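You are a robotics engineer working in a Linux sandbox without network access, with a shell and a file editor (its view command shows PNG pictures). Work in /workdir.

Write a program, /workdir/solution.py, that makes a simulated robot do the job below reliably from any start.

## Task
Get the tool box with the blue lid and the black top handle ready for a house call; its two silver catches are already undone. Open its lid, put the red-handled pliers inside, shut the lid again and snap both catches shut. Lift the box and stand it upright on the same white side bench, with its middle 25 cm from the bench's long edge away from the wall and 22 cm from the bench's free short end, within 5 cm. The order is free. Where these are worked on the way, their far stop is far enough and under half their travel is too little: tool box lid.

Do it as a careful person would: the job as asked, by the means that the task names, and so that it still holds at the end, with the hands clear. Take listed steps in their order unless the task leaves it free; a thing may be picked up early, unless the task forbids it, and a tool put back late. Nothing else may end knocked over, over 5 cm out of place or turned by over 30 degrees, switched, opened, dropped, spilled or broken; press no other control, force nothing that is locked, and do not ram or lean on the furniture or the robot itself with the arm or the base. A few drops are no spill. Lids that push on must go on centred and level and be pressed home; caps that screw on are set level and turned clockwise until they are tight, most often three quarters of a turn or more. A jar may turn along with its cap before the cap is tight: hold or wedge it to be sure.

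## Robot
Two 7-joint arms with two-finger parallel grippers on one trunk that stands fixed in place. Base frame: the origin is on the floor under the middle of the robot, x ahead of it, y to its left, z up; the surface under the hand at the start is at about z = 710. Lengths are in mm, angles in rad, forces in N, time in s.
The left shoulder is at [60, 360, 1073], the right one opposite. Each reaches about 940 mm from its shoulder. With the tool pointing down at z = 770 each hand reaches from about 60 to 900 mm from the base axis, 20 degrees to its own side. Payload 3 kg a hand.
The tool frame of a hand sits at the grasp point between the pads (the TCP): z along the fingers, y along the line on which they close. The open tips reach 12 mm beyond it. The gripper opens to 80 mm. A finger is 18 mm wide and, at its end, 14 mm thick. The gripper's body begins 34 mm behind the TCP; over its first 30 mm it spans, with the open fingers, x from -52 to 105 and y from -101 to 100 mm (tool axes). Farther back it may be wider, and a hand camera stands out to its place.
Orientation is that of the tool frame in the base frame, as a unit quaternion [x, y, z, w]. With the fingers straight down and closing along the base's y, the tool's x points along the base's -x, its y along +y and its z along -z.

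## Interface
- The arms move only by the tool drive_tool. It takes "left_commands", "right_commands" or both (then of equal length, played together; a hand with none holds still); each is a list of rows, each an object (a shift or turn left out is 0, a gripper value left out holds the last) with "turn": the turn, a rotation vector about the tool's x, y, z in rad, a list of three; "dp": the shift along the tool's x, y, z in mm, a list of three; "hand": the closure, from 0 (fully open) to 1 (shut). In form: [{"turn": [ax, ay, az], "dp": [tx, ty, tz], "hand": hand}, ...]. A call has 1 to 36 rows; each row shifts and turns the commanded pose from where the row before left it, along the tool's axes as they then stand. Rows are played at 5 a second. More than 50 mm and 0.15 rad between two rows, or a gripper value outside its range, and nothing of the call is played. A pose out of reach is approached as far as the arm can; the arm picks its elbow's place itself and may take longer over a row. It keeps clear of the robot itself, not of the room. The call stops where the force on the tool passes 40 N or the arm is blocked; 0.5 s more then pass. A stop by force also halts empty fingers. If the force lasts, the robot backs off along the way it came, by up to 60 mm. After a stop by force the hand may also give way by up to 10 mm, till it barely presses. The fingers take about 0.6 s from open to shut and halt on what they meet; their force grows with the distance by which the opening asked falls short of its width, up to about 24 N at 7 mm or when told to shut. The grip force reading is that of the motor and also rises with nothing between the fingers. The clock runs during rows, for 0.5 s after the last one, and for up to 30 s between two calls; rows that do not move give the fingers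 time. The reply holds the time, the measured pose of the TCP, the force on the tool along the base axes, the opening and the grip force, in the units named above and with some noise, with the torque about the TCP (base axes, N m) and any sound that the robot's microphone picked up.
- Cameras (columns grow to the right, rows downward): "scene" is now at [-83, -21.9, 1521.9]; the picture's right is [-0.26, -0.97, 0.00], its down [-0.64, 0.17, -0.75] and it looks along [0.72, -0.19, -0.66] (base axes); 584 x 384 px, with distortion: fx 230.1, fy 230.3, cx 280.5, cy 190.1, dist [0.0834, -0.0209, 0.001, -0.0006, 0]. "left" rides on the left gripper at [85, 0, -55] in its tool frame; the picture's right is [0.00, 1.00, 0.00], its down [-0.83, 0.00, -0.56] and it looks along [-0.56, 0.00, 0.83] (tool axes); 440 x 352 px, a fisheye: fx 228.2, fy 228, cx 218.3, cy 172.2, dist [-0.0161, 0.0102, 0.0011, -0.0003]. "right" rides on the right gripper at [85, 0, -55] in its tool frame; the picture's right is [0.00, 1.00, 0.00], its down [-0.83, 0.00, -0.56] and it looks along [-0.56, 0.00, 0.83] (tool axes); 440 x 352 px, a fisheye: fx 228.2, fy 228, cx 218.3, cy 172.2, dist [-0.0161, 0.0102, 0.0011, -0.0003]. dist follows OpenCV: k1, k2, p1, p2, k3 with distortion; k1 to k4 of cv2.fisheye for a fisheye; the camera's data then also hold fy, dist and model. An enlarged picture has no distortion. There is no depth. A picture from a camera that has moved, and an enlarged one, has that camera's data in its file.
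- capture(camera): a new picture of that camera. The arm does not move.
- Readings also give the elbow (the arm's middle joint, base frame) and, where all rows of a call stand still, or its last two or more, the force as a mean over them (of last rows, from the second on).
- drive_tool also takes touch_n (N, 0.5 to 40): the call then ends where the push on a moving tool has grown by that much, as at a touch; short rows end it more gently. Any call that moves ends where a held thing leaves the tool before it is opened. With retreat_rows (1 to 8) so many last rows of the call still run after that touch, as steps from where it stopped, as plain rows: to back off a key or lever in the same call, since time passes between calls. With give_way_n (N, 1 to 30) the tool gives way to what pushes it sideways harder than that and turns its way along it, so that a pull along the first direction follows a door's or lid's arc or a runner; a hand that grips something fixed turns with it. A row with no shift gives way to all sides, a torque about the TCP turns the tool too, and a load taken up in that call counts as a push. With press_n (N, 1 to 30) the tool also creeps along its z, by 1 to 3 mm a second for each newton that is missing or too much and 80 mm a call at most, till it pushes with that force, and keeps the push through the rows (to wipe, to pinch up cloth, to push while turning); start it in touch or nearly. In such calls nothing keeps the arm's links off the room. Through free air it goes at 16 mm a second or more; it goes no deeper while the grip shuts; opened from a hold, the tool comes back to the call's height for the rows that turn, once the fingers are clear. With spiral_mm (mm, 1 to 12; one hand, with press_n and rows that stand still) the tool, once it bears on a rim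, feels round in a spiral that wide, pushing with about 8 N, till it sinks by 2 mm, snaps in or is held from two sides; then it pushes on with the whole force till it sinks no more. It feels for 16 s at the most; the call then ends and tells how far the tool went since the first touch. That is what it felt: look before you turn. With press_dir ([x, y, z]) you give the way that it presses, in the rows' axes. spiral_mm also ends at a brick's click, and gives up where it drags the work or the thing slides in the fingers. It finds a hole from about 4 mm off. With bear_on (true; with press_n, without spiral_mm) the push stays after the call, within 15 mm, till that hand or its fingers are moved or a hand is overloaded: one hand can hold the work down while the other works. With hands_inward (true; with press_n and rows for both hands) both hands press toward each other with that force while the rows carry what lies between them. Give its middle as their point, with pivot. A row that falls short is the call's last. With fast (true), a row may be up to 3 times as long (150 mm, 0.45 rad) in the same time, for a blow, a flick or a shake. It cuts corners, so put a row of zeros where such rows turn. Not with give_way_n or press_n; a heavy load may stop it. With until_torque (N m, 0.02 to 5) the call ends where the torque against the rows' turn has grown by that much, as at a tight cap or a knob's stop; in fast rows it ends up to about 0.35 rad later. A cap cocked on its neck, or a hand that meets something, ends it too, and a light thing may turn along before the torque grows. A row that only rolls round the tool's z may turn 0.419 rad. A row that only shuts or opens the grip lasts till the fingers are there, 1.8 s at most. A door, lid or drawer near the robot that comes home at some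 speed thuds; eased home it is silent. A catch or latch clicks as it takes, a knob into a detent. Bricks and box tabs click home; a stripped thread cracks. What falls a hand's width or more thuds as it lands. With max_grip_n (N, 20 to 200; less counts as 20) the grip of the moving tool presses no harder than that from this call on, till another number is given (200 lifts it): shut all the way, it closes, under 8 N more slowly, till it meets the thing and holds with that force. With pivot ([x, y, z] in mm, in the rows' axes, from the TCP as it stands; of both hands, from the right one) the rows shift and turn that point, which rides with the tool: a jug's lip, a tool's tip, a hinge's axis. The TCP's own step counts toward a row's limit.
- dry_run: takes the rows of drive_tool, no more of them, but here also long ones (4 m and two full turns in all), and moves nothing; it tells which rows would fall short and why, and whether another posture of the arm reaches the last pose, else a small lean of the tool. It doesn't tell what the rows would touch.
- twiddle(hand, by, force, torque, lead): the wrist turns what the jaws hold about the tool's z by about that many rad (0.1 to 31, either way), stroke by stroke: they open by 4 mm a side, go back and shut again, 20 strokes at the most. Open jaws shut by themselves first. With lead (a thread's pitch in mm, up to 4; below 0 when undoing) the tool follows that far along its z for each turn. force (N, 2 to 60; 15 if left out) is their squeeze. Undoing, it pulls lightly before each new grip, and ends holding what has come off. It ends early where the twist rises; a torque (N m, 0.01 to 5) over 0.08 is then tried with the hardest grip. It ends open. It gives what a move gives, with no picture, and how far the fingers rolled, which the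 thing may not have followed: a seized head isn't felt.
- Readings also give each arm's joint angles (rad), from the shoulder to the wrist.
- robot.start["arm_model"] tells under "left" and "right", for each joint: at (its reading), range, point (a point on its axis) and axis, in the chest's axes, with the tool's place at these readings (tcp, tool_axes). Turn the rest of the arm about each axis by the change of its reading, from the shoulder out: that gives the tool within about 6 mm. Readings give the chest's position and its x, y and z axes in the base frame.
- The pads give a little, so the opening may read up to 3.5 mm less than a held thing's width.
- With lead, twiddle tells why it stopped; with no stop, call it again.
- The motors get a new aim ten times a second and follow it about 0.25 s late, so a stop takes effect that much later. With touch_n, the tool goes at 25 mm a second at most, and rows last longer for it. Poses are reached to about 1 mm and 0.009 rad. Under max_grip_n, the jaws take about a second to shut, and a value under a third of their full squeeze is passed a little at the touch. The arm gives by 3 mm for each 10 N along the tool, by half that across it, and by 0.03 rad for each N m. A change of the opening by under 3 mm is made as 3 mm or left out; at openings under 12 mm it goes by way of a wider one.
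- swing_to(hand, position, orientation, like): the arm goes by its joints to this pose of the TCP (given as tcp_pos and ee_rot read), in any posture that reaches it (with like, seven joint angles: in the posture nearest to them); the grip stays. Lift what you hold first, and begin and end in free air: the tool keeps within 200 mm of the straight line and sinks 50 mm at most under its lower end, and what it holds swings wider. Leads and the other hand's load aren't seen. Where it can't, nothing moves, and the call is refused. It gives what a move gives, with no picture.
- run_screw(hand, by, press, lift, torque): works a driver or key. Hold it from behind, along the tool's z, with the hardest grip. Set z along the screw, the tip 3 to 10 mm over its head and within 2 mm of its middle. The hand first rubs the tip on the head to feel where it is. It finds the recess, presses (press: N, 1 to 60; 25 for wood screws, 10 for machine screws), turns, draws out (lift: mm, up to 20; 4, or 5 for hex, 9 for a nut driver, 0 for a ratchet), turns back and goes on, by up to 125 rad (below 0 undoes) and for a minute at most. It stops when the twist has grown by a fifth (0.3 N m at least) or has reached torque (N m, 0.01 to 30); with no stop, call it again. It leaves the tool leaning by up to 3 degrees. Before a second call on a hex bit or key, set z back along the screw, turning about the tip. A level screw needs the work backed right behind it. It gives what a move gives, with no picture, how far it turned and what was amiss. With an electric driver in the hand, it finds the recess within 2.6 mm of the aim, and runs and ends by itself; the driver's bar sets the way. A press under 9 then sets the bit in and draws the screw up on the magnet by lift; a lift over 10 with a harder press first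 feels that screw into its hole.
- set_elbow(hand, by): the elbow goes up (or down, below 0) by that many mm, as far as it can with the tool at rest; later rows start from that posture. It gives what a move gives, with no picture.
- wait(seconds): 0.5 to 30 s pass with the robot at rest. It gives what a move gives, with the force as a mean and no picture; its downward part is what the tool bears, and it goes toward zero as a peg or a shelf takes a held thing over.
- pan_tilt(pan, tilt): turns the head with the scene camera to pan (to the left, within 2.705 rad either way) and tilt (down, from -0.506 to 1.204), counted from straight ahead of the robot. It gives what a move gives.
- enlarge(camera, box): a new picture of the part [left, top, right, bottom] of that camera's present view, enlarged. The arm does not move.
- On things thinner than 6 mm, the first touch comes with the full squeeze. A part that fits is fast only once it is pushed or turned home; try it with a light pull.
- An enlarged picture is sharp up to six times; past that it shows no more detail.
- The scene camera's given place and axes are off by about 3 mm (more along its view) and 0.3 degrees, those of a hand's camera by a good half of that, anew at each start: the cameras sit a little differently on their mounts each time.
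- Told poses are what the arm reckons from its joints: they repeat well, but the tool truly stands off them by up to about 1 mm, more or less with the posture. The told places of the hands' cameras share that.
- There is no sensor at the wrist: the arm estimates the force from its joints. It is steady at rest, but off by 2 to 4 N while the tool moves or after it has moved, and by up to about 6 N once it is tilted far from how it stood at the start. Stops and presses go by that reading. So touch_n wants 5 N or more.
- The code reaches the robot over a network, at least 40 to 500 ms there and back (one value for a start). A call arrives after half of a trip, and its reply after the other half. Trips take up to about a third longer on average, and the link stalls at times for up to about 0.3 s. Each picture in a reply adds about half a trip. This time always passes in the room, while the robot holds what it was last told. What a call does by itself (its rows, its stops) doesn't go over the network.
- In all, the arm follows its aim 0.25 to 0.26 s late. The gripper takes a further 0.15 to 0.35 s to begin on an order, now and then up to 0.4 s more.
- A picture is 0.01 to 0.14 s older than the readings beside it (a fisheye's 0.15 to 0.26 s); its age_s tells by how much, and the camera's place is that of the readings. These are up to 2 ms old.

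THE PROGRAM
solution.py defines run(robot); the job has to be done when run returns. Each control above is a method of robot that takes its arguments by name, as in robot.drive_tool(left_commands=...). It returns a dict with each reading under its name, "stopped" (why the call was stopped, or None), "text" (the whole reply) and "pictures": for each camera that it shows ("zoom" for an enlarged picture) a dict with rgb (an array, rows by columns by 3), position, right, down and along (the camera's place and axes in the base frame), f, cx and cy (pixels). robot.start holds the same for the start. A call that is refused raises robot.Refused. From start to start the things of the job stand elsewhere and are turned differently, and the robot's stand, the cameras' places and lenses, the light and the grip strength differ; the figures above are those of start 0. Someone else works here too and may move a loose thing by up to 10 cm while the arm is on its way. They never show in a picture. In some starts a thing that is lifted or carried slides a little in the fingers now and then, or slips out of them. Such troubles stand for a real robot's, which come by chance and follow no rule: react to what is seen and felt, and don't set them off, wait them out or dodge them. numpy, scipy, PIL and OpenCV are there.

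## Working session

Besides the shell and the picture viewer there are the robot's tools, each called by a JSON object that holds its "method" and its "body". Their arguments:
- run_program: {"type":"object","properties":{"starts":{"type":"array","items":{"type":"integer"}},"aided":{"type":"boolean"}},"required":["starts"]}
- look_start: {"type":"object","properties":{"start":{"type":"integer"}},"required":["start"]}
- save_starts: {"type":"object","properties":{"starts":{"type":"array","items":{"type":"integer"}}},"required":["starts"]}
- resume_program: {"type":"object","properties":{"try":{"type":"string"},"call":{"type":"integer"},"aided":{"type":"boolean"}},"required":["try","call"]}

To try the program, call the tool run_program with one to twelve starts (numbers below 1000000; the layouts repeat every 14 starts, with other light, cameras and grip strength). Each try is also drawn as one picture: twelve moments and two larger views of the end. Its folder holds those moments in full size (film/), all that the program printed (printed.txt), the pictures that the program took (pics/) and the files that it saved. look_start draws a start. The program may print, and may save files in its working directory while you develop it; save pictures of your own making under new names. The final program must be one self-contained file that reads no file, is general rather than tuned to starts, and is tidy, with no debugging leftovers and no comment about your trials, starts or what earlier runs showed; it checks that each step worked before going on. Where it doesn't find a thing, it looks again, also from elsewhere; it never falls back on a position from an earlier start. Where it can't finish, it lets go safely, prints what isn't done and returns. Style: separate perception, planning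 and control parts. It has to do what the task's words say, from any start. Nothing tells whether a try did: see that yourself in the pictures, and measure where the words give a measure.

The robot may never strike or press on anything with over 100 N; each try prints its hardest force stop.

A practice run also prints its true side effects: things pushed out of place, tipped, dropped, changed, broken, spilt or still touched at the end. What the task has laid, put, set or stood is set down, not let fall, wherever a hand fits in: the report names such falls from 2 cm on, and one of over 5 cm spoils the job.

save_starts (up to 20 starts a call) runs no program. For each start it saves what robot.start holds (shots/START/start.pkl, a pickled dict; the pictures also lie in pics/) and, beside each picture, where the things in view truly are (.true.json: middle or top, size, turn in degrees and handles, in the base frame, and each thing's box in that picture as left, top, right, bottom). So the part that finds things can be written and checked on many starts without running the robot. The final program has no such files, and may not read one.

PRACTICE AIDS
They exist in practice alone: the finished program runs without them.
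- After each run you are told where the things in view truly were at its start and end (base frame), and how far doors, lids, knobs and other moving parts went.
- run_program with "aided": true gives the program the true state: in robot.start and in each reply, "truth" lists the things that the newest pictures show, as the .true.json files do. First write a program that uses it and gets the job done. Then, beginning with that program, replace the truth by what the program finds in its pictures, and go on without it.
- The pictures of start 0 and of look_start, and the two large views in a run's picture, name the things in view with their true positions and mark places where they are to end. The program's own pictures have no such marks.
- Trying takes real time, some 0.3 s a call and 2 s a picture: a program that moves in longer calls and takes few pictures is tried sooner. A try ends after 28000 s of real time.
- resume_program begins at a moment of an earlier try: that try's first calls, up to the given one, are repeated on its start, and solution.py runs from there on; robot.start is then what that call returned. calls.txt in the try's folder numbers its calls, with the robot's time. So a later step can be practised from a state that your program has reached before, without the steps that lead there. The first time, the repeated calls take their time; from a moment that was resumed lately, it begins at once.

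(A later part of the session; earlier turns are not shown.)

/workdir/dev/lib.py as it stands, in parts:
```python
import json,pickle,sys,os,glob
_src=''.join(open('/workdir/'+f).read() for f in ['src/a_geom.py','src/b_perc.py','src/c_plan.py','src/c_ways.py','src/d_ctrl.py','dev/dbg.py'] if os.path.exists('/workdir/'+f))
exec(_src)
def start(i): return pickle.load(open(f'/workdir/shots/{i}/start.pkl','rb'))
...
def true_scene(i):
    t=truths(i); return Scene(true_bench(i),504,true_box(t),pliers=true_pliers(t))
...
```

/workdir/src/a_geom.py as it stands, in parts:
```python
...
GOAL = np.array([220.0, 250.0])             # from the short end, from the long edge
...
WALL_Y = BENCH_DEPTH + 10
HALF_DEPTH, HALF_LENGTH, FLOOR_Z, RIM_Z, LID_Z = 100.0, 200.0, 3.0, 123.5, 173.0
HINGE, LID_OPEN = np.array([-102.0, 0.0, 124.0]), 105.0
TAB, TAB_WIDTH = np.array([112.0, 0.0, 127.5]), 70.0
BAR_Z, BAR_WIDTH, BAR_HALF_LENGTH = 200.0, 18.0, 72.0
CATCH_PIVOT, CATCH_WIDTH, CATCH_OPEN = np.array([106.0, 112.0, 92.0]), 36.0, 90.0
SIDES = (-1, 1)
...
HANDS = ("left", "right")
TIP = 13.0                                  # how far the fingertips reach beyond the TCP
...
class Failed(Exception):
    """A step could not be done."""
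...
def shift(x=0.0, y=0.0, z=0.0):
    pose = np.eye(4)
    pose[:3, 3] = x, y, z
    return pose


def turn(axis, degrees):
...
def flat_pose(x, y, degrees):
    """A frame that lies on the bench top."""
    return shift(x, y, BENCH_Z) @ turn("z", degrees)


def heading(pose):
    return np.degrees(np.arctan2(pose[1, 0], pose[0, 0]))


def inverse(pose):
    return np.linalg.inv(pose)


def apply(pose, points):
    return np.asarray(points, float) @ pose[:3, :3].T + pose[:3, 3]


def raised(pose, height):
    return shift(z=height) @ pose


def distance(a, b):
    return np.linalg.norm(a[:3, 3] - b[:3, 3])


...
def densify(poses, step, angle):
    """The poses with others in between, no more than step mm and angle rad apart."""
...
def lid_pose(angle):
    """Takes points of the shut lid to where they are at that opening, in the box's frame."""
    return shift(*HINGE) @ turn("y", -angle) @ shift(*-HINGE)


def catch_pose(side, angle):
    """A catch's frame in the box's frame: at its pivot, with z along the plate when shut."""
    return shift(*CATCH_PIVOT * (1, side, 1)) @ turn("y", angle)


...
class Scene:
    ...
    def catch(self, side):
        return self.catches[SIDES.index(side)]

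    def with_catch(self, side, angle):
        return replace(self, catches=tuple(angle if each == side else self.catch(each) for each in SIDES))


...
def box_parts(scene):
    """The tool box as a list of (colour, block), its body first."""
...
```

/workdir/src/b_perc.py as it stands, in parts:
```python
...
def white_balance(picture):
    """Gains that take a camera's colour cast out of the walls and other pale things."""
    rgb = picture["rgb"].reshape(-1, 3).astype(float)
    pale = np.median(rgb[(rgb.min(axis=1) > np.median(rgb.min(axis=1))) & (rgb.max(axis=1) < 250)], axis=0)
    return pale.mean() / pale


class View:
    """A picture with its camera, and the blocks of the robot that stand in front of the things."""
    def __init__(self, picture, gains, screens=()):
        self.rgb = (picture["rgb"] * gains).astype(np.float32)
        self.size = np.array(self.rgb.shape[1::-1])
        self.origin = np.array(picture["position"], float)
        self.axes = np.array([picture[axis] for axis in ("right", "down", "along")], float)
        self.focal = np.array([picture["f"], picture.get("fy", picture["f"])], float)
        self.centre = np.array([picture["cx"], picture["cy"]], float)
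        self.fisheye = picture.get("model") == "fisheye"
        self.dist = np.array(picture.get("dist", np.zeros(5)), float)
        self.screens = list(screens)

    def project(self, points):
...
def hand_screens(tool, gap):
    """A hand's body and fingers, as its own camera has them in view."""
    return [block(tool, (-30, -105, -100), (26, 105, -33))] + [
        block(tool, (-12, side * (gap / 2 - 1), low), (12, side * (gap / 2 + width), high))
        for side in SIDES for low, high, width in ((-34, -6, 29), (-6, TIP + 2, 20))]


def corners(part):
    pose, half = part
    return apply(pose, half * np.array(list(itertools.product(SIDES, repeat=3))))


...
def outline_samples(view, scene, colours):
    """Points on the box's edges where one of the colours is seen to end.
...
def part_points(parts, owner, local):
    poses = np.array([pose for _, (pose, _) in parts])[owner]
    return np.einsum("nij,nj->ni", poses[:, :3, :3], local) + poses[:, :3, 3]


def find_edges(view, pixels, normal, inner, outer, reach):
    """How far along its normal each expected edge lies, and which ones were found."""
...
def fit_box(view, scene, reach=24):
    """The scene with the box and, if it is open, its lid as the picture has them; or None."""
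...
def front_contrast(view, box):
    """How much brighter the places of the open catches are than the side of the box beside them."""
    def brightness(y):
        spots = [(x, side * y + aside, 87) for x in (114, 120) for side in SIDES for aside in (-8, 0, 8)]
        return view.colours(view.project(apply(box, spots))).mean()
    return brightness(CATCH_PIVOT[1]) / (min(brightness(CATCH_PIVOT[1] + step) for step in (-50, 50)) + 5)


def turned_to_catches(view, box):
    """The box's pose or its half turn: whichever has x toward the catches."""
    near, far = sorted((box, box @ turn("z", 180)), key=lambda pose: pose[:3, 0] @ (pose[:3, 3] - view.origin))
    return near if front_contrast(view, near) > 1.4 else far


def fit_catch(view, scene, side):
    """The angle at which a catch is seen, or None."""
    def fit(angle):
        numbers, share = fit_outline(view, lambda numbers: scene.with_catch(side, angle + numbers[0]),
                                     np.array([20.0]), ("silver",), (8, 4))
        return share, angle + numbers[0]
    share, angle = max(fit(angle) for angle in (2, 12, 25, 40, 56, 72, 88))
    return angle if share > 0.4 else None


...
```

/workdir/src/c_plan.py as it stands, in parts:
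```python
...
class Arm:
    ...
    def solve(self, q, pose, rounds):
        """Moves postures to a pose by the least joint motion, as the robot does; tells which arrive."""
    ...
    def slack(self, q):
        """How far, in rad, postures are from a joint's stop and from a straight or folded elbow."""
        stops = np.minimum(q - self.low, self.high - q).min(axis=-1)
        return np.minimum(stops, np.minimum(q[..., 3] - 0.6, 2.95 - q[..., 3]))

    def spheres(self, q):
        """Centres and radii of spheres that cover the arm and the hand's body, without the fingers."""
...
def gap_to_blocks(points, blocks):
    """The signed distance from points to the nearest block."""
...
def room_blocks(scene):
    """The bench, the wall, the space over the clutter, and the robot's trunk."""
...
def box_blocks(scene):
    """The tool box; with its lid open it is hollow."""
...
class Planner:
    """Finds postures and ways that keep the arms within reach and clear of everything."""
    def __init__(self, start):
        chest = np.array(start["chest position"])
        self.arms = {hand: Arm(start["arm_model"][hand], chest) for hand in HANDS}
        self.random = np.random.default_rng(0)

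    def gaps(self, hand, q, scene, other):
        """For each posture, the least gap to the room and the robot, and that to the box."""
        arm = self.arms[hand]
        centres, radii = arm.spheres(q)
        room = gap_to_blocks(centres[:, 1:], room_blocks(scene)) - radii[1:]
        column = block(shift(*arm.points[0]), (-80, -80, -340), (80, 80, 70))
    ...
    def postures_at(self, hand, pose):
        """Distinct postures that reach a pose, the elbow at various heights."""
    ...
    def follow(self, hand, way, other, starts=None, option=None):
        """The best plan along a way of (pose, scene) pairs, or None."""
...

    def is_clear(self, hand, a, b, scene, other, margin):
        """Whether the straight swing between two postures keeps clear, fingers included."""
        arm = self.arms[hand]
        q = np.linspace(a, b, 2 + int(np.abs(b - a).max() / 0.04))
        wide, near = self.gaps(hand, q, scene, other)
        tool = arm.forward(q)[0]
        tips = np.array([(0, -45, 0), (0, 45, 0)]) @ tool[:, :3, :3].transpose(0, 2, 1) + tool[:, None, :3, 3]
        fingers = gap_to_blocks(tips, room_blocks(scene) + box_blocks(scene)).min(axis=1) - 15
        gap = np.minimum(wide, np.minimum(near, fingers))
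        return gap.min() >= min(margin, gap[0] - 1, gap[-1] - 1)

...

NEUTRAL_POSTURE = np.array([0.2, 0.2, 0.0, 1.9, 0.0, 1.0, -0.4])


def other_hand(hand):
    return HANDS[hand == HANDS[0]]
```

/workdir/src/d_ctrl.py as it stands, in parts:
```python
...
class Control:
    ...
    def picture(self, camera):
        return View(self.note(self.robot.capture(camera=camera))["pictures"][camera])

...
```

View /workdir/tmp/v.png

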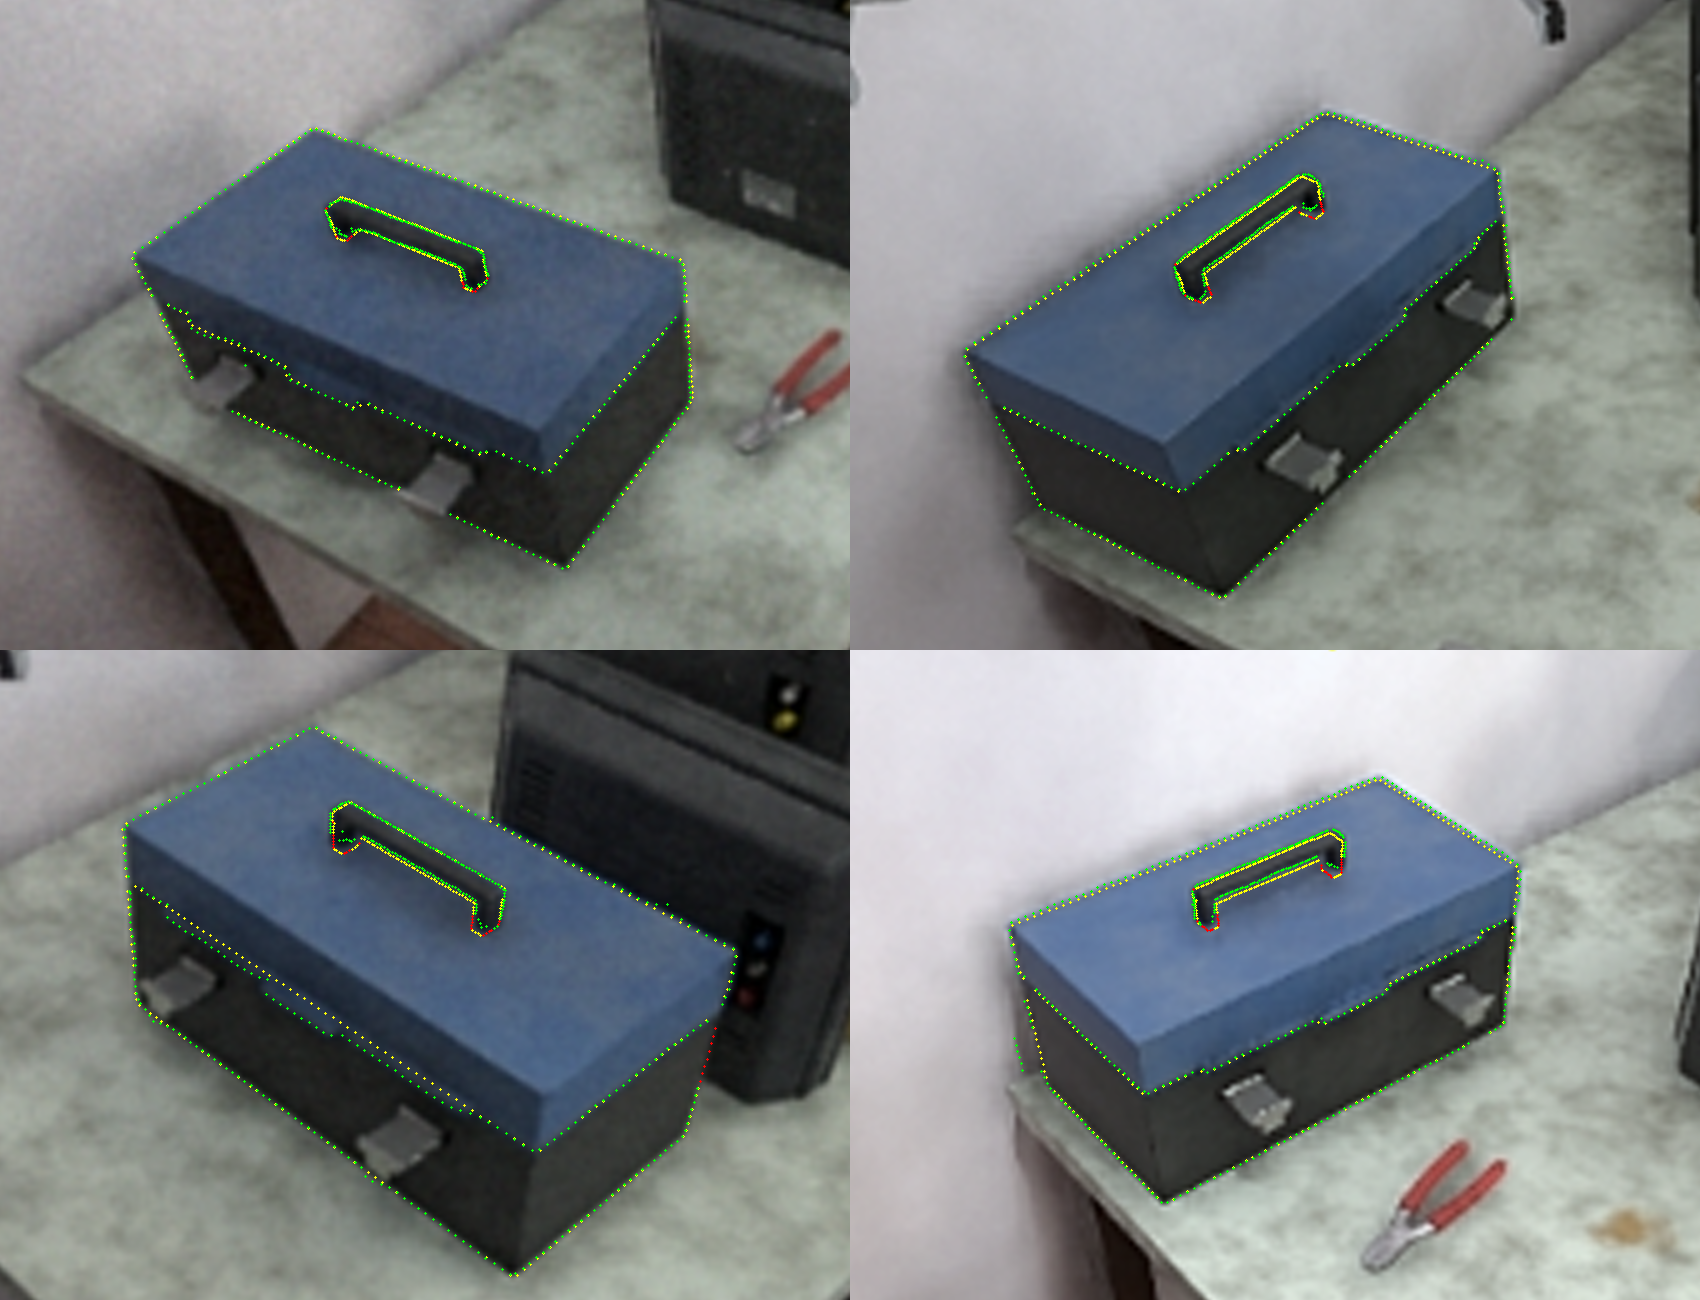

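```bash
cd /workdir; cat > tmp/t6.py <<'EOF'
exec(open('/workdir/dev/lib.py').read())
np.set_printoptions(precision=2)
for cam in ('scene','left','right'):
    R=[]
    for i in range(54):
        st=start(i); T=true_scene(i); pic=st['pictures'][cam]
        scr=[]
        if cam!='scene':
            tool=shift(*st[cam+'_tcp_pos']); tool[:3,:3]=Rotation.from_quat(st[cam+'_ee_rot']).as_matrix(); scr=hand_screens(tool,80)
        v=View(pic,white_balance(pic),scr)
        o,l,n,a,b=outline_samples(v,T,("blue","dark")); px=v.project(part_points(box_parts(T),o,l))
        off,f=find_edges(v,px,n,a,b,5); k=f&(o<2)
        if k.sum()<100: continue
        A=np.c_[n,np.ones(len(n))][k]
        r=least_squares(lambda p:A@p-off[k],np.zeros(3),loss='cauchy').x
        R.append(np.r_[r,white_balance(pic)])
    R=np.array(R); print(cam,len(R),R.mean(0),R.std(0))
print({k:v for k,v in pic.items() if k!='rgb'})
p=pickle.load(open('runs/018_start1/topz.pkl','rb'))[0]; print({k:v for k,v in p.items() if k!='rgb'})
EOF
python3 tmp/t6.py
```

```text
scene 54 [-0.4  -0.75  0.04  0.97  1.01  1.02] [1.05 0.84 0.13 0.03 0.01 0.03]
left 54 [-0.77 -0.26  0.01  0.97  1.01  1.02] [0.86 0.77 0.18 0.03 0.01 0.03]
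right 54 [-0.16 -0.47  0.07  0.98  0.99  1.04] [0.56 0.66 0.19 0.03 0.01 0.03]
{'position': array([ 433.3, -100.3, 1336. ]), 'right': array([ 0.,  1., -0.]), 'down': array([ 0.83, -0.  ,  0.56]), 'along': array([ 0.56, -0.  , -0.83]), 'f': 228.2, 'cx': 218.3, 'cy': 172.2, 'fy': 228.0, 'dist': array([-0.02,  0.01,  0.  , -0.  ]), 'model': 'fisheye', 'age_s': 0.248}
{'position': array([462.9, -80.5, 970.3]), 'right': array([-0.79,  0.62,  0.  ]), 'down': array([0.62, 0.79, 0.  ]), 'along': array([ 0.,  0., -1.]), 'f': 509.6, 'cx': 220.7, 'cy': 220.4, 'age_s': 0.213}
```

```bash
cd /workdir; python3 - <<'EOF'
s=open('src/b_perc.py').read()
s=s.replace('''self.centre = np.array([picture["cx"], picture["cy"]], float)''','''self.centre = np.array([picture["cx"], picture["cy"]]) - 0.5        # pixels count from their middles''')
a=s.index("def turned_to_catches"); b=s.index("def fit_catch")
s=s[:a]+'''def fit_box_either_way(view, scene):
    """Like fit_box, for a shut box of which it isn't known which side has the catches."""
    near, far = sorted((scene.box, scene.box @ turn("z", 180)),
                       key=lambda pose: pose[:3, 0] @ (pose[:3, 3] - view.origin))
    facing_us = fit_box(view, replace(scene, box=near))
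    if facing_us and front_contrast(view, facing_us.box) > 1.3:
        return facing_us
    return fit_box(view, replace(scene, box=far))


'''+s[b:]
open('src/b_perc.py','w').write(s)

s=open('src/c_plan.py').read()
s=s.replace('''        self.random = np.random.default_rng(0)
''','''        self.random = np.random.default_rng(0)
        self.parked = {}
        for hand, arm in self.arms.items():
            place = arm.points[0] + (270, 90 * np.sign(arm.points[0, 1]), 130)
            q = self.postures_at(hand, shift(*place) @ turn("y", 180))
            self.parked[hand] = q[np.abs(q - NEUTRAL_POSTURE).sum(axis=1).argmin()]
''')
s=s.replace('''    def is_clear(''','''    def choose(self, make_way, scene, options):
        """The best plan for either hand, while the other is parked; early options are preferred."""
        best = None
        for rank, option in enumerate(options):
            if best and best.cost < EASY_COST + RANK_COST * rank:
                break
            way = make_way(scene, option)
            for hand in HANDS:
                plan = self.follow(hand, way, self.parked[other_hand(hand)], option=option)
                if plan:
                    plan.cost += RANK_COST * rank
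                    best = plan if not best or plan.cost < best.cost else best
        return best

    def is_clear(''')
s=s.replace("NEUTRAL_POSTURE = np.array([0.2, 0.2, 0.0, 1.9, 0.0, 1.0, -0.4])\n","NEUTRAL_POSTURE = np.array([0.2, 0.2, 0.0, 1.9, 0.0, 1.0, -0.4])\nEASY_COST, RANK_COST = 0.5, 0.03\n")
open('src/c_plan.py','w').write(s)
EOF
cat > src/c_ways.py <<'EOF'

# ------------------------------------------------------------------------------------------------
# Planning: the tool's ways
#
# A way is a list of (pose, scene): the place to look from, the grasp, the poses with the jaws shut,
# and the place to draw back to. Each kind has a list of options for the planner to choose from.
# ------------------------------------------------------------------------------------------------
def facing(pitch):
    """The tool pointing at the box's front and down by pitch, with the jaws level, camera below."""
    return turn("y", 90 - pitch) @ turn("x", 180)


def pinch(box, point, pitch, roll, corner=-1):
    """A pinch on a point of the box with one corner of the pads, about which the part can turn."""
    return box @ shift(*point) @ facing(pitch) @ shift(-6 * corner, 0, 3 - TIP) @ turn("z", roll)


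def with_ends(held, look_from, draw_back):
    """The way that comes to the first of the poses along the tool, and leaves the last one so."""
    (first, before), (last, after) = held[0], held[-1]
    return [(first @ shift(z=-look_from), replace(before, load=None)), *held,
            (last @ shift(z=-draw_back), replace(after, load=None))]


def spaced(begin, end, step):
    return np.linspace(begin, end, 1 + max(1, int(np.ceil(abs(end - begin) / step))))


# ---- The lid, held by the two ends of its tab
LID_OPTIONS = [(pitches, roll, look_from) for look_from in (150, 90) for roll in (0, 180)
               for pitches in ((55, 80), (45, 65), (25, 60), (25, 45), (25, 30))]
LID_ENOUGH = 104.0


def lid_room(scene):
    """How far the lid can open before it meets the wall, the clutter or its stop."""
    for angle in np.arange(LID_OPEN, 0, -1):
        points = np.vstack([corners(part) for _, part in box_parts(replace(scene, lid=angle))[1:5]])
        if (apply(inverse(scene.bench), points)[:, :2] < (scene.free_length, WALL_Y)).all():
            return angle
    return 0.0


def with_lid_open(scene):
    """The scene once the box is drawn forward as far as its lid needs, and the lid is open."""
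    for pull in range(0, 150, 5):
        moved = replace(scene, box=scene.box @ shift(pull))
        if lid_room(moved) >= LID_ENOUGH:
            return replace(moved, lid=lid_room(moved))
    raise Failed("there is no room for the lid to open")


def lid_way(scenes, option):
    (shut, wide), roll, look_from = option
    held = [(pinch(scene.box, apply(lid_pose(scene.lid), TAB - (1, 0, 0)),
                   shut + (wide - shut) * scene.lid / LID_OPEN, roll, -1 if shut > 30 else 1), scene)
            for scene in scenes]
    return with_ends(held, look_from, 70)


def opening_way(scene, option):
    end = with_lid_open(scene)
    first = [scene] if distance(scene.box, end.box) > 1 else []
    return lid_way(first + [replace(end, lid=angle) for angle in spaced(0, end.lid - 1, 8)], option)


def shutting_way(scene, option):
    return lid_way([replace(scene, lid=angle) for angle in spaced(scene.lid, 0, 8)], option)


# ---- The catches: swung up by their sides, then squeezed home against the lid's top
SWING_OPTIONS = [(pitch, roll, look_from) for look_from in (130, 80) for roll in (0, 180) for pitch in (50, 40, 62)]
SQUEEZE_OPTIONS = [(pitch, swivel, roll) for swivel in (0, -20, 20, -35, 35) for pitch in (35, 42)
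                   for roll in (90, -90)]
CATCH_UP = 5.0                              # where a catch begins to resist


def swing_way(side, scene, option):
    pitch, roll, look_from = option
    held = [(pinch(scene.box, apply(catch_pose(side, angle), (7.5, 0, 40)), pitch, roll),
             scene.with_catch(side, angle)) for angle in spaced(scene.catch(side), CATCH_UP, 10)]
    return with_ends(held, look_from, 70)


def squeeze_way(side, scene, option):
    """One finger under the catch's thumb piece and one on the lid, so that the box feels no push."""
    pitch, swivel, roll = option
    on_lid = np.array([111.5 - 0.62 * pitch, side * CATCH_PIVOT[1], LID_Z])
    thumb = apply(catch_pose(side, CATCH_UP), (22, 0, 40))
    across = np.array([-np.sin(np.radians(pitch)), 0, np.cos(np.radians(pitch))])
    middle = on_lid - across * ((on_lid - thumb) @ across / 2 - 1)
    pose = scene.box @ shift(*middle) @ facing(pitch) @ turn("x", swivel) @ turn("z", roll) @ shift(z=-TIP)
    return with_ends([(pose, scene)], 100, 70)


# ---- The pliers, held across their handles, where they balance
def pliers_grip(roll):
    """The tool's pose on the pliers; with a roll of 180 the camera is over their head."""
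    return shift(24, 0, TIP + 3) @ turn("x", 180) @ turn("z", roll)


def pliers_way(scene, target, roll, height, detours=()):
    """Takes the pliers to a target, through the detours, so high over the bench."""
    grip = pliers_grip(roll)
    loaded = replace(scene, load=inverse(grip))
    high = [flat_pose(*pose[:2, 3], heading(pose)) @ shift(z=height) for pose in (scene.pliers, *detours, target)]
    held = [(scene.pliers @ grip, scene)] + [(pose @ grip, loaded) for pose in (*high, target)]
    held[1] = (held[1][0], scene)
    return with_ends(held, 125, max(height, 125))


STOW_OPTIONS = [(aside, about, detour) for aside in (0, -35, 35, -70, 70) for detour in ("none", "early", "late")
                for about in (0, 180)]


def stowed_pose(scene, aside, about):
    """The pliers lie across the box, for only so does the hand fit in."""
    return scene.box @ shift(0, aside, FLOOR_Z) @ turn("z", about)


def stow_way(scene, option):
    aside, about, detour = option
    target = stowed_pose(scene, aside, about)
    x, y, _ = apply(inverse(scene.box), scene.pliers[:3, 3])
    clear_of_lid = apply(scene.box, (max(x / 2, 70), y, 0))
    turned = {"none": [], "early": [target], "late": [scene.pliers]}[detour]
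    return pliers_way(scene, target, 180, RIM_Z + 25,
                      [flat_pose(*clear_of_lid[:2], heading(pose)) for pose in turned])


def handy_places(scene):
    """Poses for the pliers on the open part of the bench, the least turned first."""
    return [flat_pose(*apply(scene.bench, (x, y, 0))[:2], heading(scene.pliers) + angle)
            for angle in (0, 45, -45, 90, -90, 135, -135, 180) for x, y in ((200, 260), (160, 150))]


def shift_way(scene, option):
    target, roll = option
    return pliers_way(scene, target, roll, 30)


# ---- The box, carried by its handle
CARRY_OPTIONS = [(squared, tilt, roll) for tilt in (0, 12, -12, 25, -25) for squared in (True, False)
                 for roll in (90, -90)]
CARRY_HEIGHT = 35.0
PLIERS_SHARE = 0.2                          # of the packed box's weight


def goal_pose(scene, squared):
    angle = heading(inverse(scene.bench) @ scene.box)
    return scene.bench @ shift(*GOAL) @ turn("z", 90 * round(angle / 90) if squared else angle)


def carry_way(aside, scene, option):
    """aside tells where the pliers lie in the box, so that the handle is taken over the balance."""
    squared, tilt, roll = option
    grip = shift(0, PLIERS_SHARE * aside, BAR_Z - 3) @ turn("x", 180 + tilt) @ turn("z", roll)
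    goal = goal_pose(scene, squared)
    boxes = densify([scene.box, raised(scene.box, CARRY_HEIGHT)], 20, 0.1)[:-1]
    boxes += densify([raised(scene.box, CARRY_HEIGHT), raised(goal, CARRY_HEIGHT)], 25, 0.1) + [goal]
    return with_ends([(box @ grip, replace(scene, box=box)) for box in boxes], 110, 90)


EOF
cat > tmp/t7.py <<'EOF'
exec(open('/workdir/dev/lib.py').read())
from functools import partial
P=Planner(start(0)); print(P.parked)
def f(p): return 'NONE' if p is None else f"{p.hand[0]}{p.cost:.1f}{str(p.option).replace(' ','')}"
for i in range(14):
    t0=time.time(); s=true_scene(i); o=with_lid_open(s); c=replace(o,lid=0); up=replace(c,catches=(5,5))
    print(i,f'room {lid_room(s)} pull {distance(s.box,o.box):.0f}',f(P.choose(opening_way,s,LID_OPTIONS)),f(P.choose(shutting_way,o,LID_OPTIONS)),'| stow',f(P.choose(stow_way,o,STOW_OPTIONS)),'|',
      *[f(P.choose(partial(swing_way,k),c,SWING_OPTIONS)) for k in SIDES],'|',*[f(P.choose(partial(squeeze_way,k),up,SQUEEZE_OPTIONS)) for k in SIDES],'|',f(P.choose(partial(carry_way,0),up,CARRY_OPTIONS)),f'{time.time()-t0:.0f}s')
EOF
python3 tmp/t7.py
```

```text
{'left': array([-0.4, -0.9,  0. ,  2.5,  0. ,  1.5, -0.4]), 'right': array([-0.4, -0.9,  0. ,  2.5,  0. ,  1.5, -0.4])}
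0 room 105.0 pull 0 l0.9((45,65),0,90) l0.2((45,65),0,150) | stow NONE | l0.5(50,0,130) r0.7(40,180,80) | l0.4(35,0,-90) r0.5(35,0,-90) | l0.2(True,0,90) 3s
1 room 25.0 pull 85 NONE l1.0((25,30),180,150) | stow l1.7(-35,180,'none') | r0.3(62,0,130) r0.4(50,0,130) | l0.4(35,0,90) r0.3(35,0,90) | l0.3(True,12,90) 9s
2 room 105.0 pull 0 l0.5((55,80),180,150) l0.5((45,65),180,150) | stow l1.5(0,180,'none') | r0.4(62,0,130) r0.5(50,0,130) | l0.4(35,0,90) r0.4(35,0,90) | l0.1(True,0,90) 6s
3 room 74.0 pull 55 r0.8((25,30),180,150) r0.8((25,30),180,150) | stow l1.7(0,0,'none') | l0.4(50,0,130) l0.4(62,0,130) | l0.4(35,0,-90) r0.4(35,0,90) | r0.2(True,0,-90) 7s
4 room 105.0 pull 0 l0.6((25,45),180,150) l0.6((25,45),180,150) | stow l1.7(0,0,'none') | r0.4(62,0,130) r0.3(62,0,130) | l0.4(35,0,90) l0.4(35,0,90) | l0.2(True,0,90) 7s
5 room 105.0 pull 0 l0.8((55,80),0,90) l0.1((45,65),0,150) | stow r3.4(70,0,'early') | l0.5(50,0,130) l1.2(62,0,80) | l0.4(35,0,-90) r0.7(42,0,-90) | l0.2(True,0,90) 7s
6 room 104.0 pull 0 r0.9((25,30),180,150) r0.8((25,30),180,150) | stow l1.9(0,0,'none') | l0.4(50,0,130) l0.4(62,0,130) | l0.4(35,0,-90) r0.4(35,0,90) | r0.7(True,0,-90) 8s
7 room 105.0 pull 0 l1.6((25,45),0,150) l1.4((25,45),0,150) | stow NONE | l0.5(50,0,130) l0.5(62,0,130) | l0.4(35,0,-90) r0.5(35,0,90) | l0.3(True,0,90) 5s
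8 room 99.0 pull 10 l2.4((25,30),180,150) l2.8((25,30),180,150) | stow NONE | r0.5(50,0,130) r0.3(50,0,130) | l0.3(35,0,90) r0.4(35,0,90) | l0.3(True,12,90) 4s
9 room 105.0 pull 0 l0.6((25,45),0,150) l0.3((25,45),0,150) | stow r2.4(70,0,'late') | l0.4(50,0,130) l0.5(62,0,130) | l0.3(35,0,-90) l0.4(35,0,-90) | l0.3(True,0,90) 6s
10 room 105.0 pull 0 l1.4((25,30),180,150) l1.6((25,30),180,150) | stow l1.8(-35,0,'none') | r0.5(50,0,130) r0.3(50,0,130) | l0.3(35,0,90) r0.4(35,0,90) | l0.3(True,12,90) 9s
11 room 58.0 pull 65 l2.6((25,30),180,150) l2.5((25,30),180,150) | stow NONE | r0.4(50,0,130) r0.3(50,0,130) | l0.3(35,0,90) r0.4(35,0,90) | l0.3(True,12,90) 5s
12 room 65.0 pull 55 NONE NONE | stow l1.7(0,0,'none') | l0.5(50,0,130) l0.4(62,0,130) | l0.4(35,0,-90) r0.4(35,0,90) | l0.8(True,-12,90) 8s
13 room 105.0 pull 0 l1.1((25,45),180,150) l0.6((25,45),180,150) | stow l1.7(0,180,'none') | r0.5(50,0,130) r0.4(50,0,130) | l0.4(35,0,90) r0.3(35,0,90) | l0.2(True,0,90) 9s
```

```bash
cd /workdir; cat >> dev/lib.py <<'EOF'
def why(P,hand,way):
    arm=P.arms[hand]; q=P.postures_at(hand,way[0][0]); other=P.parked[other_hand(hand)]
    if not len(q): return 'no posture'
    for k,((a,_),(b,sc)) in enumerate(zip(way[:1]+way,way)):
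        for pose in densify([a,b],35,.15)[1:]:
            m,arr=arm.solve(q,pose,4); good=arr&(np.abs(m-q).max(1)<.5)
            M=np.column_stack([arm.slack(m),*P.gaps(hand,m,sc,other)]); ok=good&(M>(0.06,12,2)).all(1)
            if not ok.any():
                j=np.argmax(good*1000+np.min(M/(0.06,12,2),axis=1))
                c,r=arm.spheres(m[j]); g=gap_to_blocks(c,box_blocks(sc))-r; w=gap_to_blocks(c,room_blocks(sc))-r
                return f'seg {k}/{len(way)} arrived {good[j]} M {M[j].round(2).tolist()} box sph {g.argmin()}:{g.min():.0f} room sph {w[0,1:].argmin()+1}:{w[0,1:].min():.0f} q {m[j]} at {apply(inverse(sc.box),pose[:3,3])}'
            q=m[ok]
    return 'ok'
EOF
cat > tmp/t8.py <<'EOF'
exec(open('/workdir/dev/lib.py').read())
P=Planner(start(0))
for i,hs,opts in ((0,HANDS,[(0,0,'early'),(0,180,'early'),(0,0,'late'),(0,180,'late')]),(7,HANDS,[(0,0,'none'),(0,180,'none')]),(8,['left'],[(-70,0,'none'),(-70,180,'none')])):
    o=with_lid_open(true_scene(i))
    for h in hs:
        for op in opts: print(i,h,op,why(P,h,stow_way(o,op)))
for i in (1,12):
    s=true_scene(i)
    for h in HANDS:
        for op in LID_OPTIONS[2:5]+LID_OPTIONS[7:10]: print(i,h,op,why(P,h,opening_way(s,op)))
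EOF
python3 tmp/t8.py
```

```text
0 left (0, 0, 'early') no posture
0 left (0, 180, 'early') no posture
0 left (0, 0, 'late') no posture
0 left (0, 180, 'late') no posture
0 right (0, 0, 'early') seg 0/7 arrived True M [0.73, 45.03, -8.95] box sph 25:-9 room sph 13:95 q [-0.2  0.4  0.4  2.2 -0.3  0.6  1.3] at [-169.5  291.1  141. ]
0 right (0, 180, 'early') seg 0/7 arrived True M [0.73, 45.03, -8.95] box sph 25:-9 room sph 13:95 q [-0.2  0.4  0.4  2.2 -0.3  0.6  1.3] at [-169.5  291.1  141. ]
0 right (0, 0, 'late') seg 0/7 arrived True M [0.73, 45.03, -8.95] box sph 25:-9 room sph 13:95 q [-0.2  0.4  0.4  2.2 -0.3  0.6  1.3] at [-169.5  291.1  141. ]
0 right (0, 180, 'late') seg 0/7 arrived True M [0.73, 45.03, -8.95] box sph 25:-9 room sph 13:95 q [-0.2  0.4  0.4  2.2 -0.3  0.6  1.3] at [-169.5  291.1  141. ]
7 left (0, 0, 'none') seg 1/6 arrived True M [0.75, 30.79, 0.62] box sph 26:1 room sph 4:31 q [ 1.6  0.7 -0.8  2.2  0.9  0.6  0.8] at [199.8 199.6  78.5]
7 left (0, 180, 'none') seg 1/6 arrived True M [0.75, 30.79, 0.62] box sph 26:1 room sph 4:31 q [ 1.6  0.7 -0.8  2.2  0.9  0.6  0.8] at [199.8 199.6  78.5]
7 right (0, 0, 'none') seg 1/6 arrived True M [0.83, 31.05, 0.62] box sph 26:1 room sph 3:31 q [ 1.6  0.7 -0.8  2.1  0.9  0.6 -0.5] at [199.8 199.6  78.5]
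7 right (0, 180, 'none') seg 1/6 arrived True M [0.83, 31.05, 0.62] box sph 26:1 room sph 3:31 q [ 1.6  0.7 -0.8  2.1  0.9  0.6 -0.5] at [199.8 199.6  78.5]
8 left (-70, 0, 'none') seg 1/6 arrived True M [0.88, 65.25, 0.67] box sph 20:1 room sph 14:80 q [ 1.2  0.9 -0.7  2.   0.9  0.7 -1.7] at [ 221.4 -135.2   47.2]
8 left (-70, 180, 'none') seg 1/6 arrived True M [0.88, 65.25, 0.67] box sph 20:1 room sph 14:80 q [ 1.2  0.9 -0.7  2.   0.9  0.7 -1.7] at [ 221.4 -135.2   47.2]
1 left ((25, 60), 0, 150) seg 2/17 arrived True M [0.09, 34.98, -14.52] box sph 27:-15 room sph 32:62 q [ 1.2  1.2 -0.7  1.2 -0.6  1.   2. ] at [ 60.9   0.  137.2]
1 left ((25, 45), 0, 150) seg 2/17 arrived True M [0.09, 34.98, -14.52] box sph 27:-15 room sph 32:62 q [ 1.2  1.2 -0.7  1.2 -0.6  1.   2. ] at [ 60.9   0.  137.2]
1 left ((25, 30), 0, 150) seg 2/17 arrived True M [0.09, 34.98, -14.52] box sph 27:-15 room sph 32:62 q [ 1.2  1.2 -0.7  1.2 -0.6  1.   2. ] at [ 60.9   0.  137.2]
1 left ((25, 60), 180, 150) seg 2/17 arrived True M [0.6, 35.0, -14.52] box sph 28:-15 room sph 30:115 q [ 1.   1.1 -0.5  1.2 -0.9  1.1 -1.1] at [ 60.9   0.  137.2]
1 left ((25, 45), 180, 150) seg 2/17 arrived True M [0.6, 35.0, -14.52] box sph 28:-15 room sph 30:115 q [ 1.   1.1 -0.5  1.2 -0.9  1.1 -1.1] at [ 60.9   0.  137.2]
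1 left ((25, 30), 180, 150) seg 2/17 arrived True M [0.6, 35.0, -14.52] box sph 28:-15 room sph 30:115 q [ 1.   1.1 -0.5  1.2 -0.9  1.1 -1.1] at [ 60.9   0.  137.2]
1 right ((25, 60), 0, 150) seg 2/17 arrived True M [0.29, 34.98, -14.52] box sph 27:-15 room sph 34:62 q [-0.2  0.9  0.7  1.6  2.6  0.3 -3.3] at [ 60.9   0.  137.2]
1 right ((25, 45), 0, 150) seg 2/17 arrived True M [0.29, 34.98, -14.52] box sph 27:-15 room sph 34:62 q [-0.2  0.9  0.7  1.6  2.6  0.3 -3.3] at [ 60.9   0.  137.2]
1 right ((25, 30), 0, 150) seg 2/17 arrived True M [0.29, 34.98, -14.52] box sph 27:-15 room sph 34:62 q [-0.2  0.9  0.7  1.6  2.6  0.3 -3.3] at [ 60.9   0.  137.2]
1 right ((25, 60), 180, 150) seg 2/17 arrived True M [0.18, 34.98, -14.51] box sph 28:-15 room sph 30:115 q [-0.3  1.   0.8  1.6  2.7  0.2 -0.4] at [ 60.9   0.  137.2]
1 right ((25, 45), 180, 150) seg 2/17 arrived True M [0.18, 34.98, -14.51] box sph 28:-15 room sph 30:115 q [-0.3  1.   0.8  1.6  2.7  0.2 -0.4] at [ 60.9   0.  137.2]
1 right ((25, 30), 180, 150) seg 2/17 arrived True M [0.18, 34.98, -14.51] box sph 28:-15 room sph 30:115 q [-0.3  1.   0.8  1.6  2.7  0.2 -0.4] at [ 60.9   0.  137.2]
12 left ((25, 60), 0, 150) seg 2/17 arrived True M [0.06, 64.38, 15.55] box sph 26:16 room sph 34:61 q [ 1.1  0.8 -0.7  2.   2.8  0.7 -2.5] at [ 90.    0.  137.2]
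12 left ((25, 45), 0, 150) seg 2/17 arrived True M [0.06, 64.38, 15.55] box sph 26:16 room sph 34:61 q [ 1.1  0.8 -0.7  2.   2.8  0.7 -2.5] at [ 90.    0.  137.2]
12 left ((25, 30), 0, 150) seg 2/17 arrived True M [0.06, 64.38, 15.55] box sph 26:16 room sph 34:61 q [ 1.1  0.8 -0.7  2.   2.8  0.7 -2.5] at [ 90.    0.  137.2]
12 left ((25, 60), 180, 150) seg 2/17 arrived True M [0.06, 64.39, 15.55] box sph 29:16 room sph 2:109 q [ 1.1  0.8 -0.7  2.   2.8  0.7  0.7] at [ 90.    0.  137.2]
12 left ((25, 45), 180, 150) seg 2/17 arrived True M [0.06, 64.39, 15.55] box sph 29:16 room sph 2:109 q [ 1.1  0.8 -0.7  2.   2.8  0.7  0.7] at [ 90.    0.  137.2]
12 left ((25, 30), 180, 150) seg 2/17 arrived True M [0.06, 64.39, 15.55] box sph 29:16 room sph 2:109 q [ 1.1  0.8 -0.7  2.   2.8  0.7  0.7] at [ 90.    0.  137.2]
12 right ((25, 60), 0, 150) seg 12/17 arrived False M [-0.19, 88.21, 37.3] box sph 16:37 room sph 26:166 q [ 0.7  1.2 -0.4  0.4 -0.2  1.3  1.1] at [-64.1   0.  345.5]
12 right ((25, 45), 0, 150) seg 13/17 arrived True M [-0.04, 88.24, 37.29] box sph 16:37 room sph 26:147 q [ 0.7  1.2 -0.5  0.6 -0.3  1.1  1.2] at [-91.4   0.  348. ]
12 right ((25, 30), 0, 150) seg 14/17 arrived True M [-0.01, 88.95, 37.96] box sph 16:38 room sph 26:128 q [ 0.7  1.2 -0.6  0.6 -0.4  1.   1.4] at [-118.6    0.   346. ]
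12 right ((25, 60), 180, 150) seg 12/17 arrived False M [-0.07, 87.83, 36.9] box sph 16:37 room sph 34:126 q [ 0.3  1.2  1.   0.5 -1.5  1.4 -1.8] at [-64.1   0.  345.5]
12 right ((25, 45), 180, 150) seg 13/17 arrived True M [-0.13, 88.12, 37.21] box sph 18:37 room sph 34:115 q [ 0.7  1.2 -0.5  0.5 -0.3  1.1 -1.9] at [-91.4   0.  348. ]
12 right ((25, 30), 180, 150) seg 14/17 arrived True M [-0.0, 88.94, 37.95] box sph 18:38 room sph 34:110 q [ 0.7  1.2 -0.7  0.6 -0.4  1.  -1.8] at [-118.6    0.   346. ]
```

```bash
cd /workdir; python3 - <<'EOF'
s=open('src/c_ways.py').read()
s=s.replace('''    first = [scene] if distance(scene.box, end.box) > 1 else []
    return lid_way(first + [''','''    pulled = [replace(scene, box=scene.box @ shift(pull)) for pull in np.arange(0, distance(scene.box, end.box) - 1, 15)]
    return lid_way(pulled + [''')
open('src/c_ways.py','w').write(s)
EOF
cat > tmp/t8.py <<'EOF'
exec(open('/workdir/dev/lib.py').read())
P=Planner(start(0)); print(P.arms['left'].low,P.arms['left'].high,P.arms['right'].low,P.arms['right'].high)
for i in (12,):
    s=true_scene(i)
    for h in ['left']:
        for pit in ((55,80),(45,65),(45,45),(35,45),(25,45),(10,30),(10,10)):
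          for roll in (0,180):
            op=(pit,roll,150); print(i,h,op,why(P,h,opening_way(s,op)), '||', why(P,h,shutting_way(with_lid_open(s),op))[:40])
EOF
python3 tmp/t8.py
```

```text
[-2.9 -1.7 -2.9  0.1 -2.9 -0.6 -3.6] [2.9 1.7 2.9 3.  2.9 3.1 2.1] [-2.9 -1.7 -2.9  0.1 -2.9 -0.6 -3.6] [2.9 1.7 2.9 3.  2.9 3.1 2.1]
12 left ((55, 80), 0, 150) seg 16/20 arrived False M [-0.2, 92.16, 44.58] box sph 16:45 room sph 30:147 q [ 0.4  1.1 -0.   0.4  0.   1.4 -0.1] at [-86.6   0.  345.1] || no posture
12 left ((55, 80), 180, 150) seg 16/20 arrived False M [-0.19, 92.1, 44.49] box sph 18:44 room sph 34:93 q [ 0.4  1.1  0.1  0.4 -0.   1.4 -3.3] at [-86.6   0.  345.1] || no posture
12 left ((45, 65), 0, 150) seg 17/20 arrived False M [-0.09, 92.35, 42.46] box sph 18:42 room sph 26:119 q [ 0.4  1.1 -0.1  0.5  0.2  1.  -0.2] at [-114.5    0.   342.1] || no posture
12 left ((45, 65), 180, 150) seg 17/20 arrived False M [-0.09, 84.85, 42.34] box sph 18:42 room sph 34:70 q [ 0.3  1.1  0.2  0.5 -0.2  1.  -3.2] at [-114.5    0.   342.1] || no posture
12 left ((45, 45), 0, 150) ok || seg 1/16 arrived True M [0.04, 88.73, 38
12 left ((45, 45), 180, 150) ok || seg 1/16 arrived True M [0.04, 72.12, 38
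12 left ((35, 45), 0, 150) ok || seg 1/16 arrived True M [0.04, 88.74, 38
12 left ((35, 45), 180, 150) ok || seg 1/16 arrived True M [0.04, 72.28, 38
12 left ((25, 45), 0, 150) seg 3/20 arrived True M [0.06, 76.81, 37.33] box sph 18:37 room sph 34:62 q [ 1.1  0.8 -0.7  2.   2.8  0.7 -2.5] at [117.5   0.  137.2] || seg 1/16 arrived False M [-0.03, 92.45, 
12 left ((25, 45), 180, 150) seg 3/20 arrived True M [0.06, 88.24, 37.33] box sph 16:37 room sph 2:109 q [ 1.1  0.8 -0.7  2.   2.8  0.7  0.7] at [117.5   0.  137.2] || seg 1/16 arrived False M [0.24, 83.71, 4
12 left ((10, 30), 0, 150) seg 1/20 arrived True M [0.06, 60.55, 52.79] box sph 28:53 room sph 32:46 q [-0.3  0.8  0.7  2.   2.8  0.8 -3.5] at [149.4   0.  140.4] || seg 10/16 arrived True M [0.06, 88.48, 3
12 left ((10, 30), 180, 150) seg 6/20 arrived True M [0.03, 88.82, 37.86] box sph 18:38 room sph 30:126 q [-0.5  0.8  0.8  2.1  2.8  0.8 -0.4] at [117.1   0.  164.7] || seg 9/16 arrived False M [0.0, 88.31, 37
12 left ((10, 10), 0, 150) seg 1/20 arrived True M [0.06, 60.55, 52.79] box sph 28:53 room sph 32:46 q [-0.3  0.8  0.7  2.   2.8  0.8 -3.5] at [149.4   0.  140.4] || seg 7/16 arrived True M [0.04, 82.67, 38
12 left ((10, 10), 180, 150) seg 7/20 arrived True M [0.01, 89.64, 38.88] box sph 16:39 room sph 30:152 q [-0.7  1.   1.1  2.1  2.8  0.7 -0.7] at [110.8   0.  193.2] || seg 1/16 arrived True M [0.05, 90.29, 39
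```

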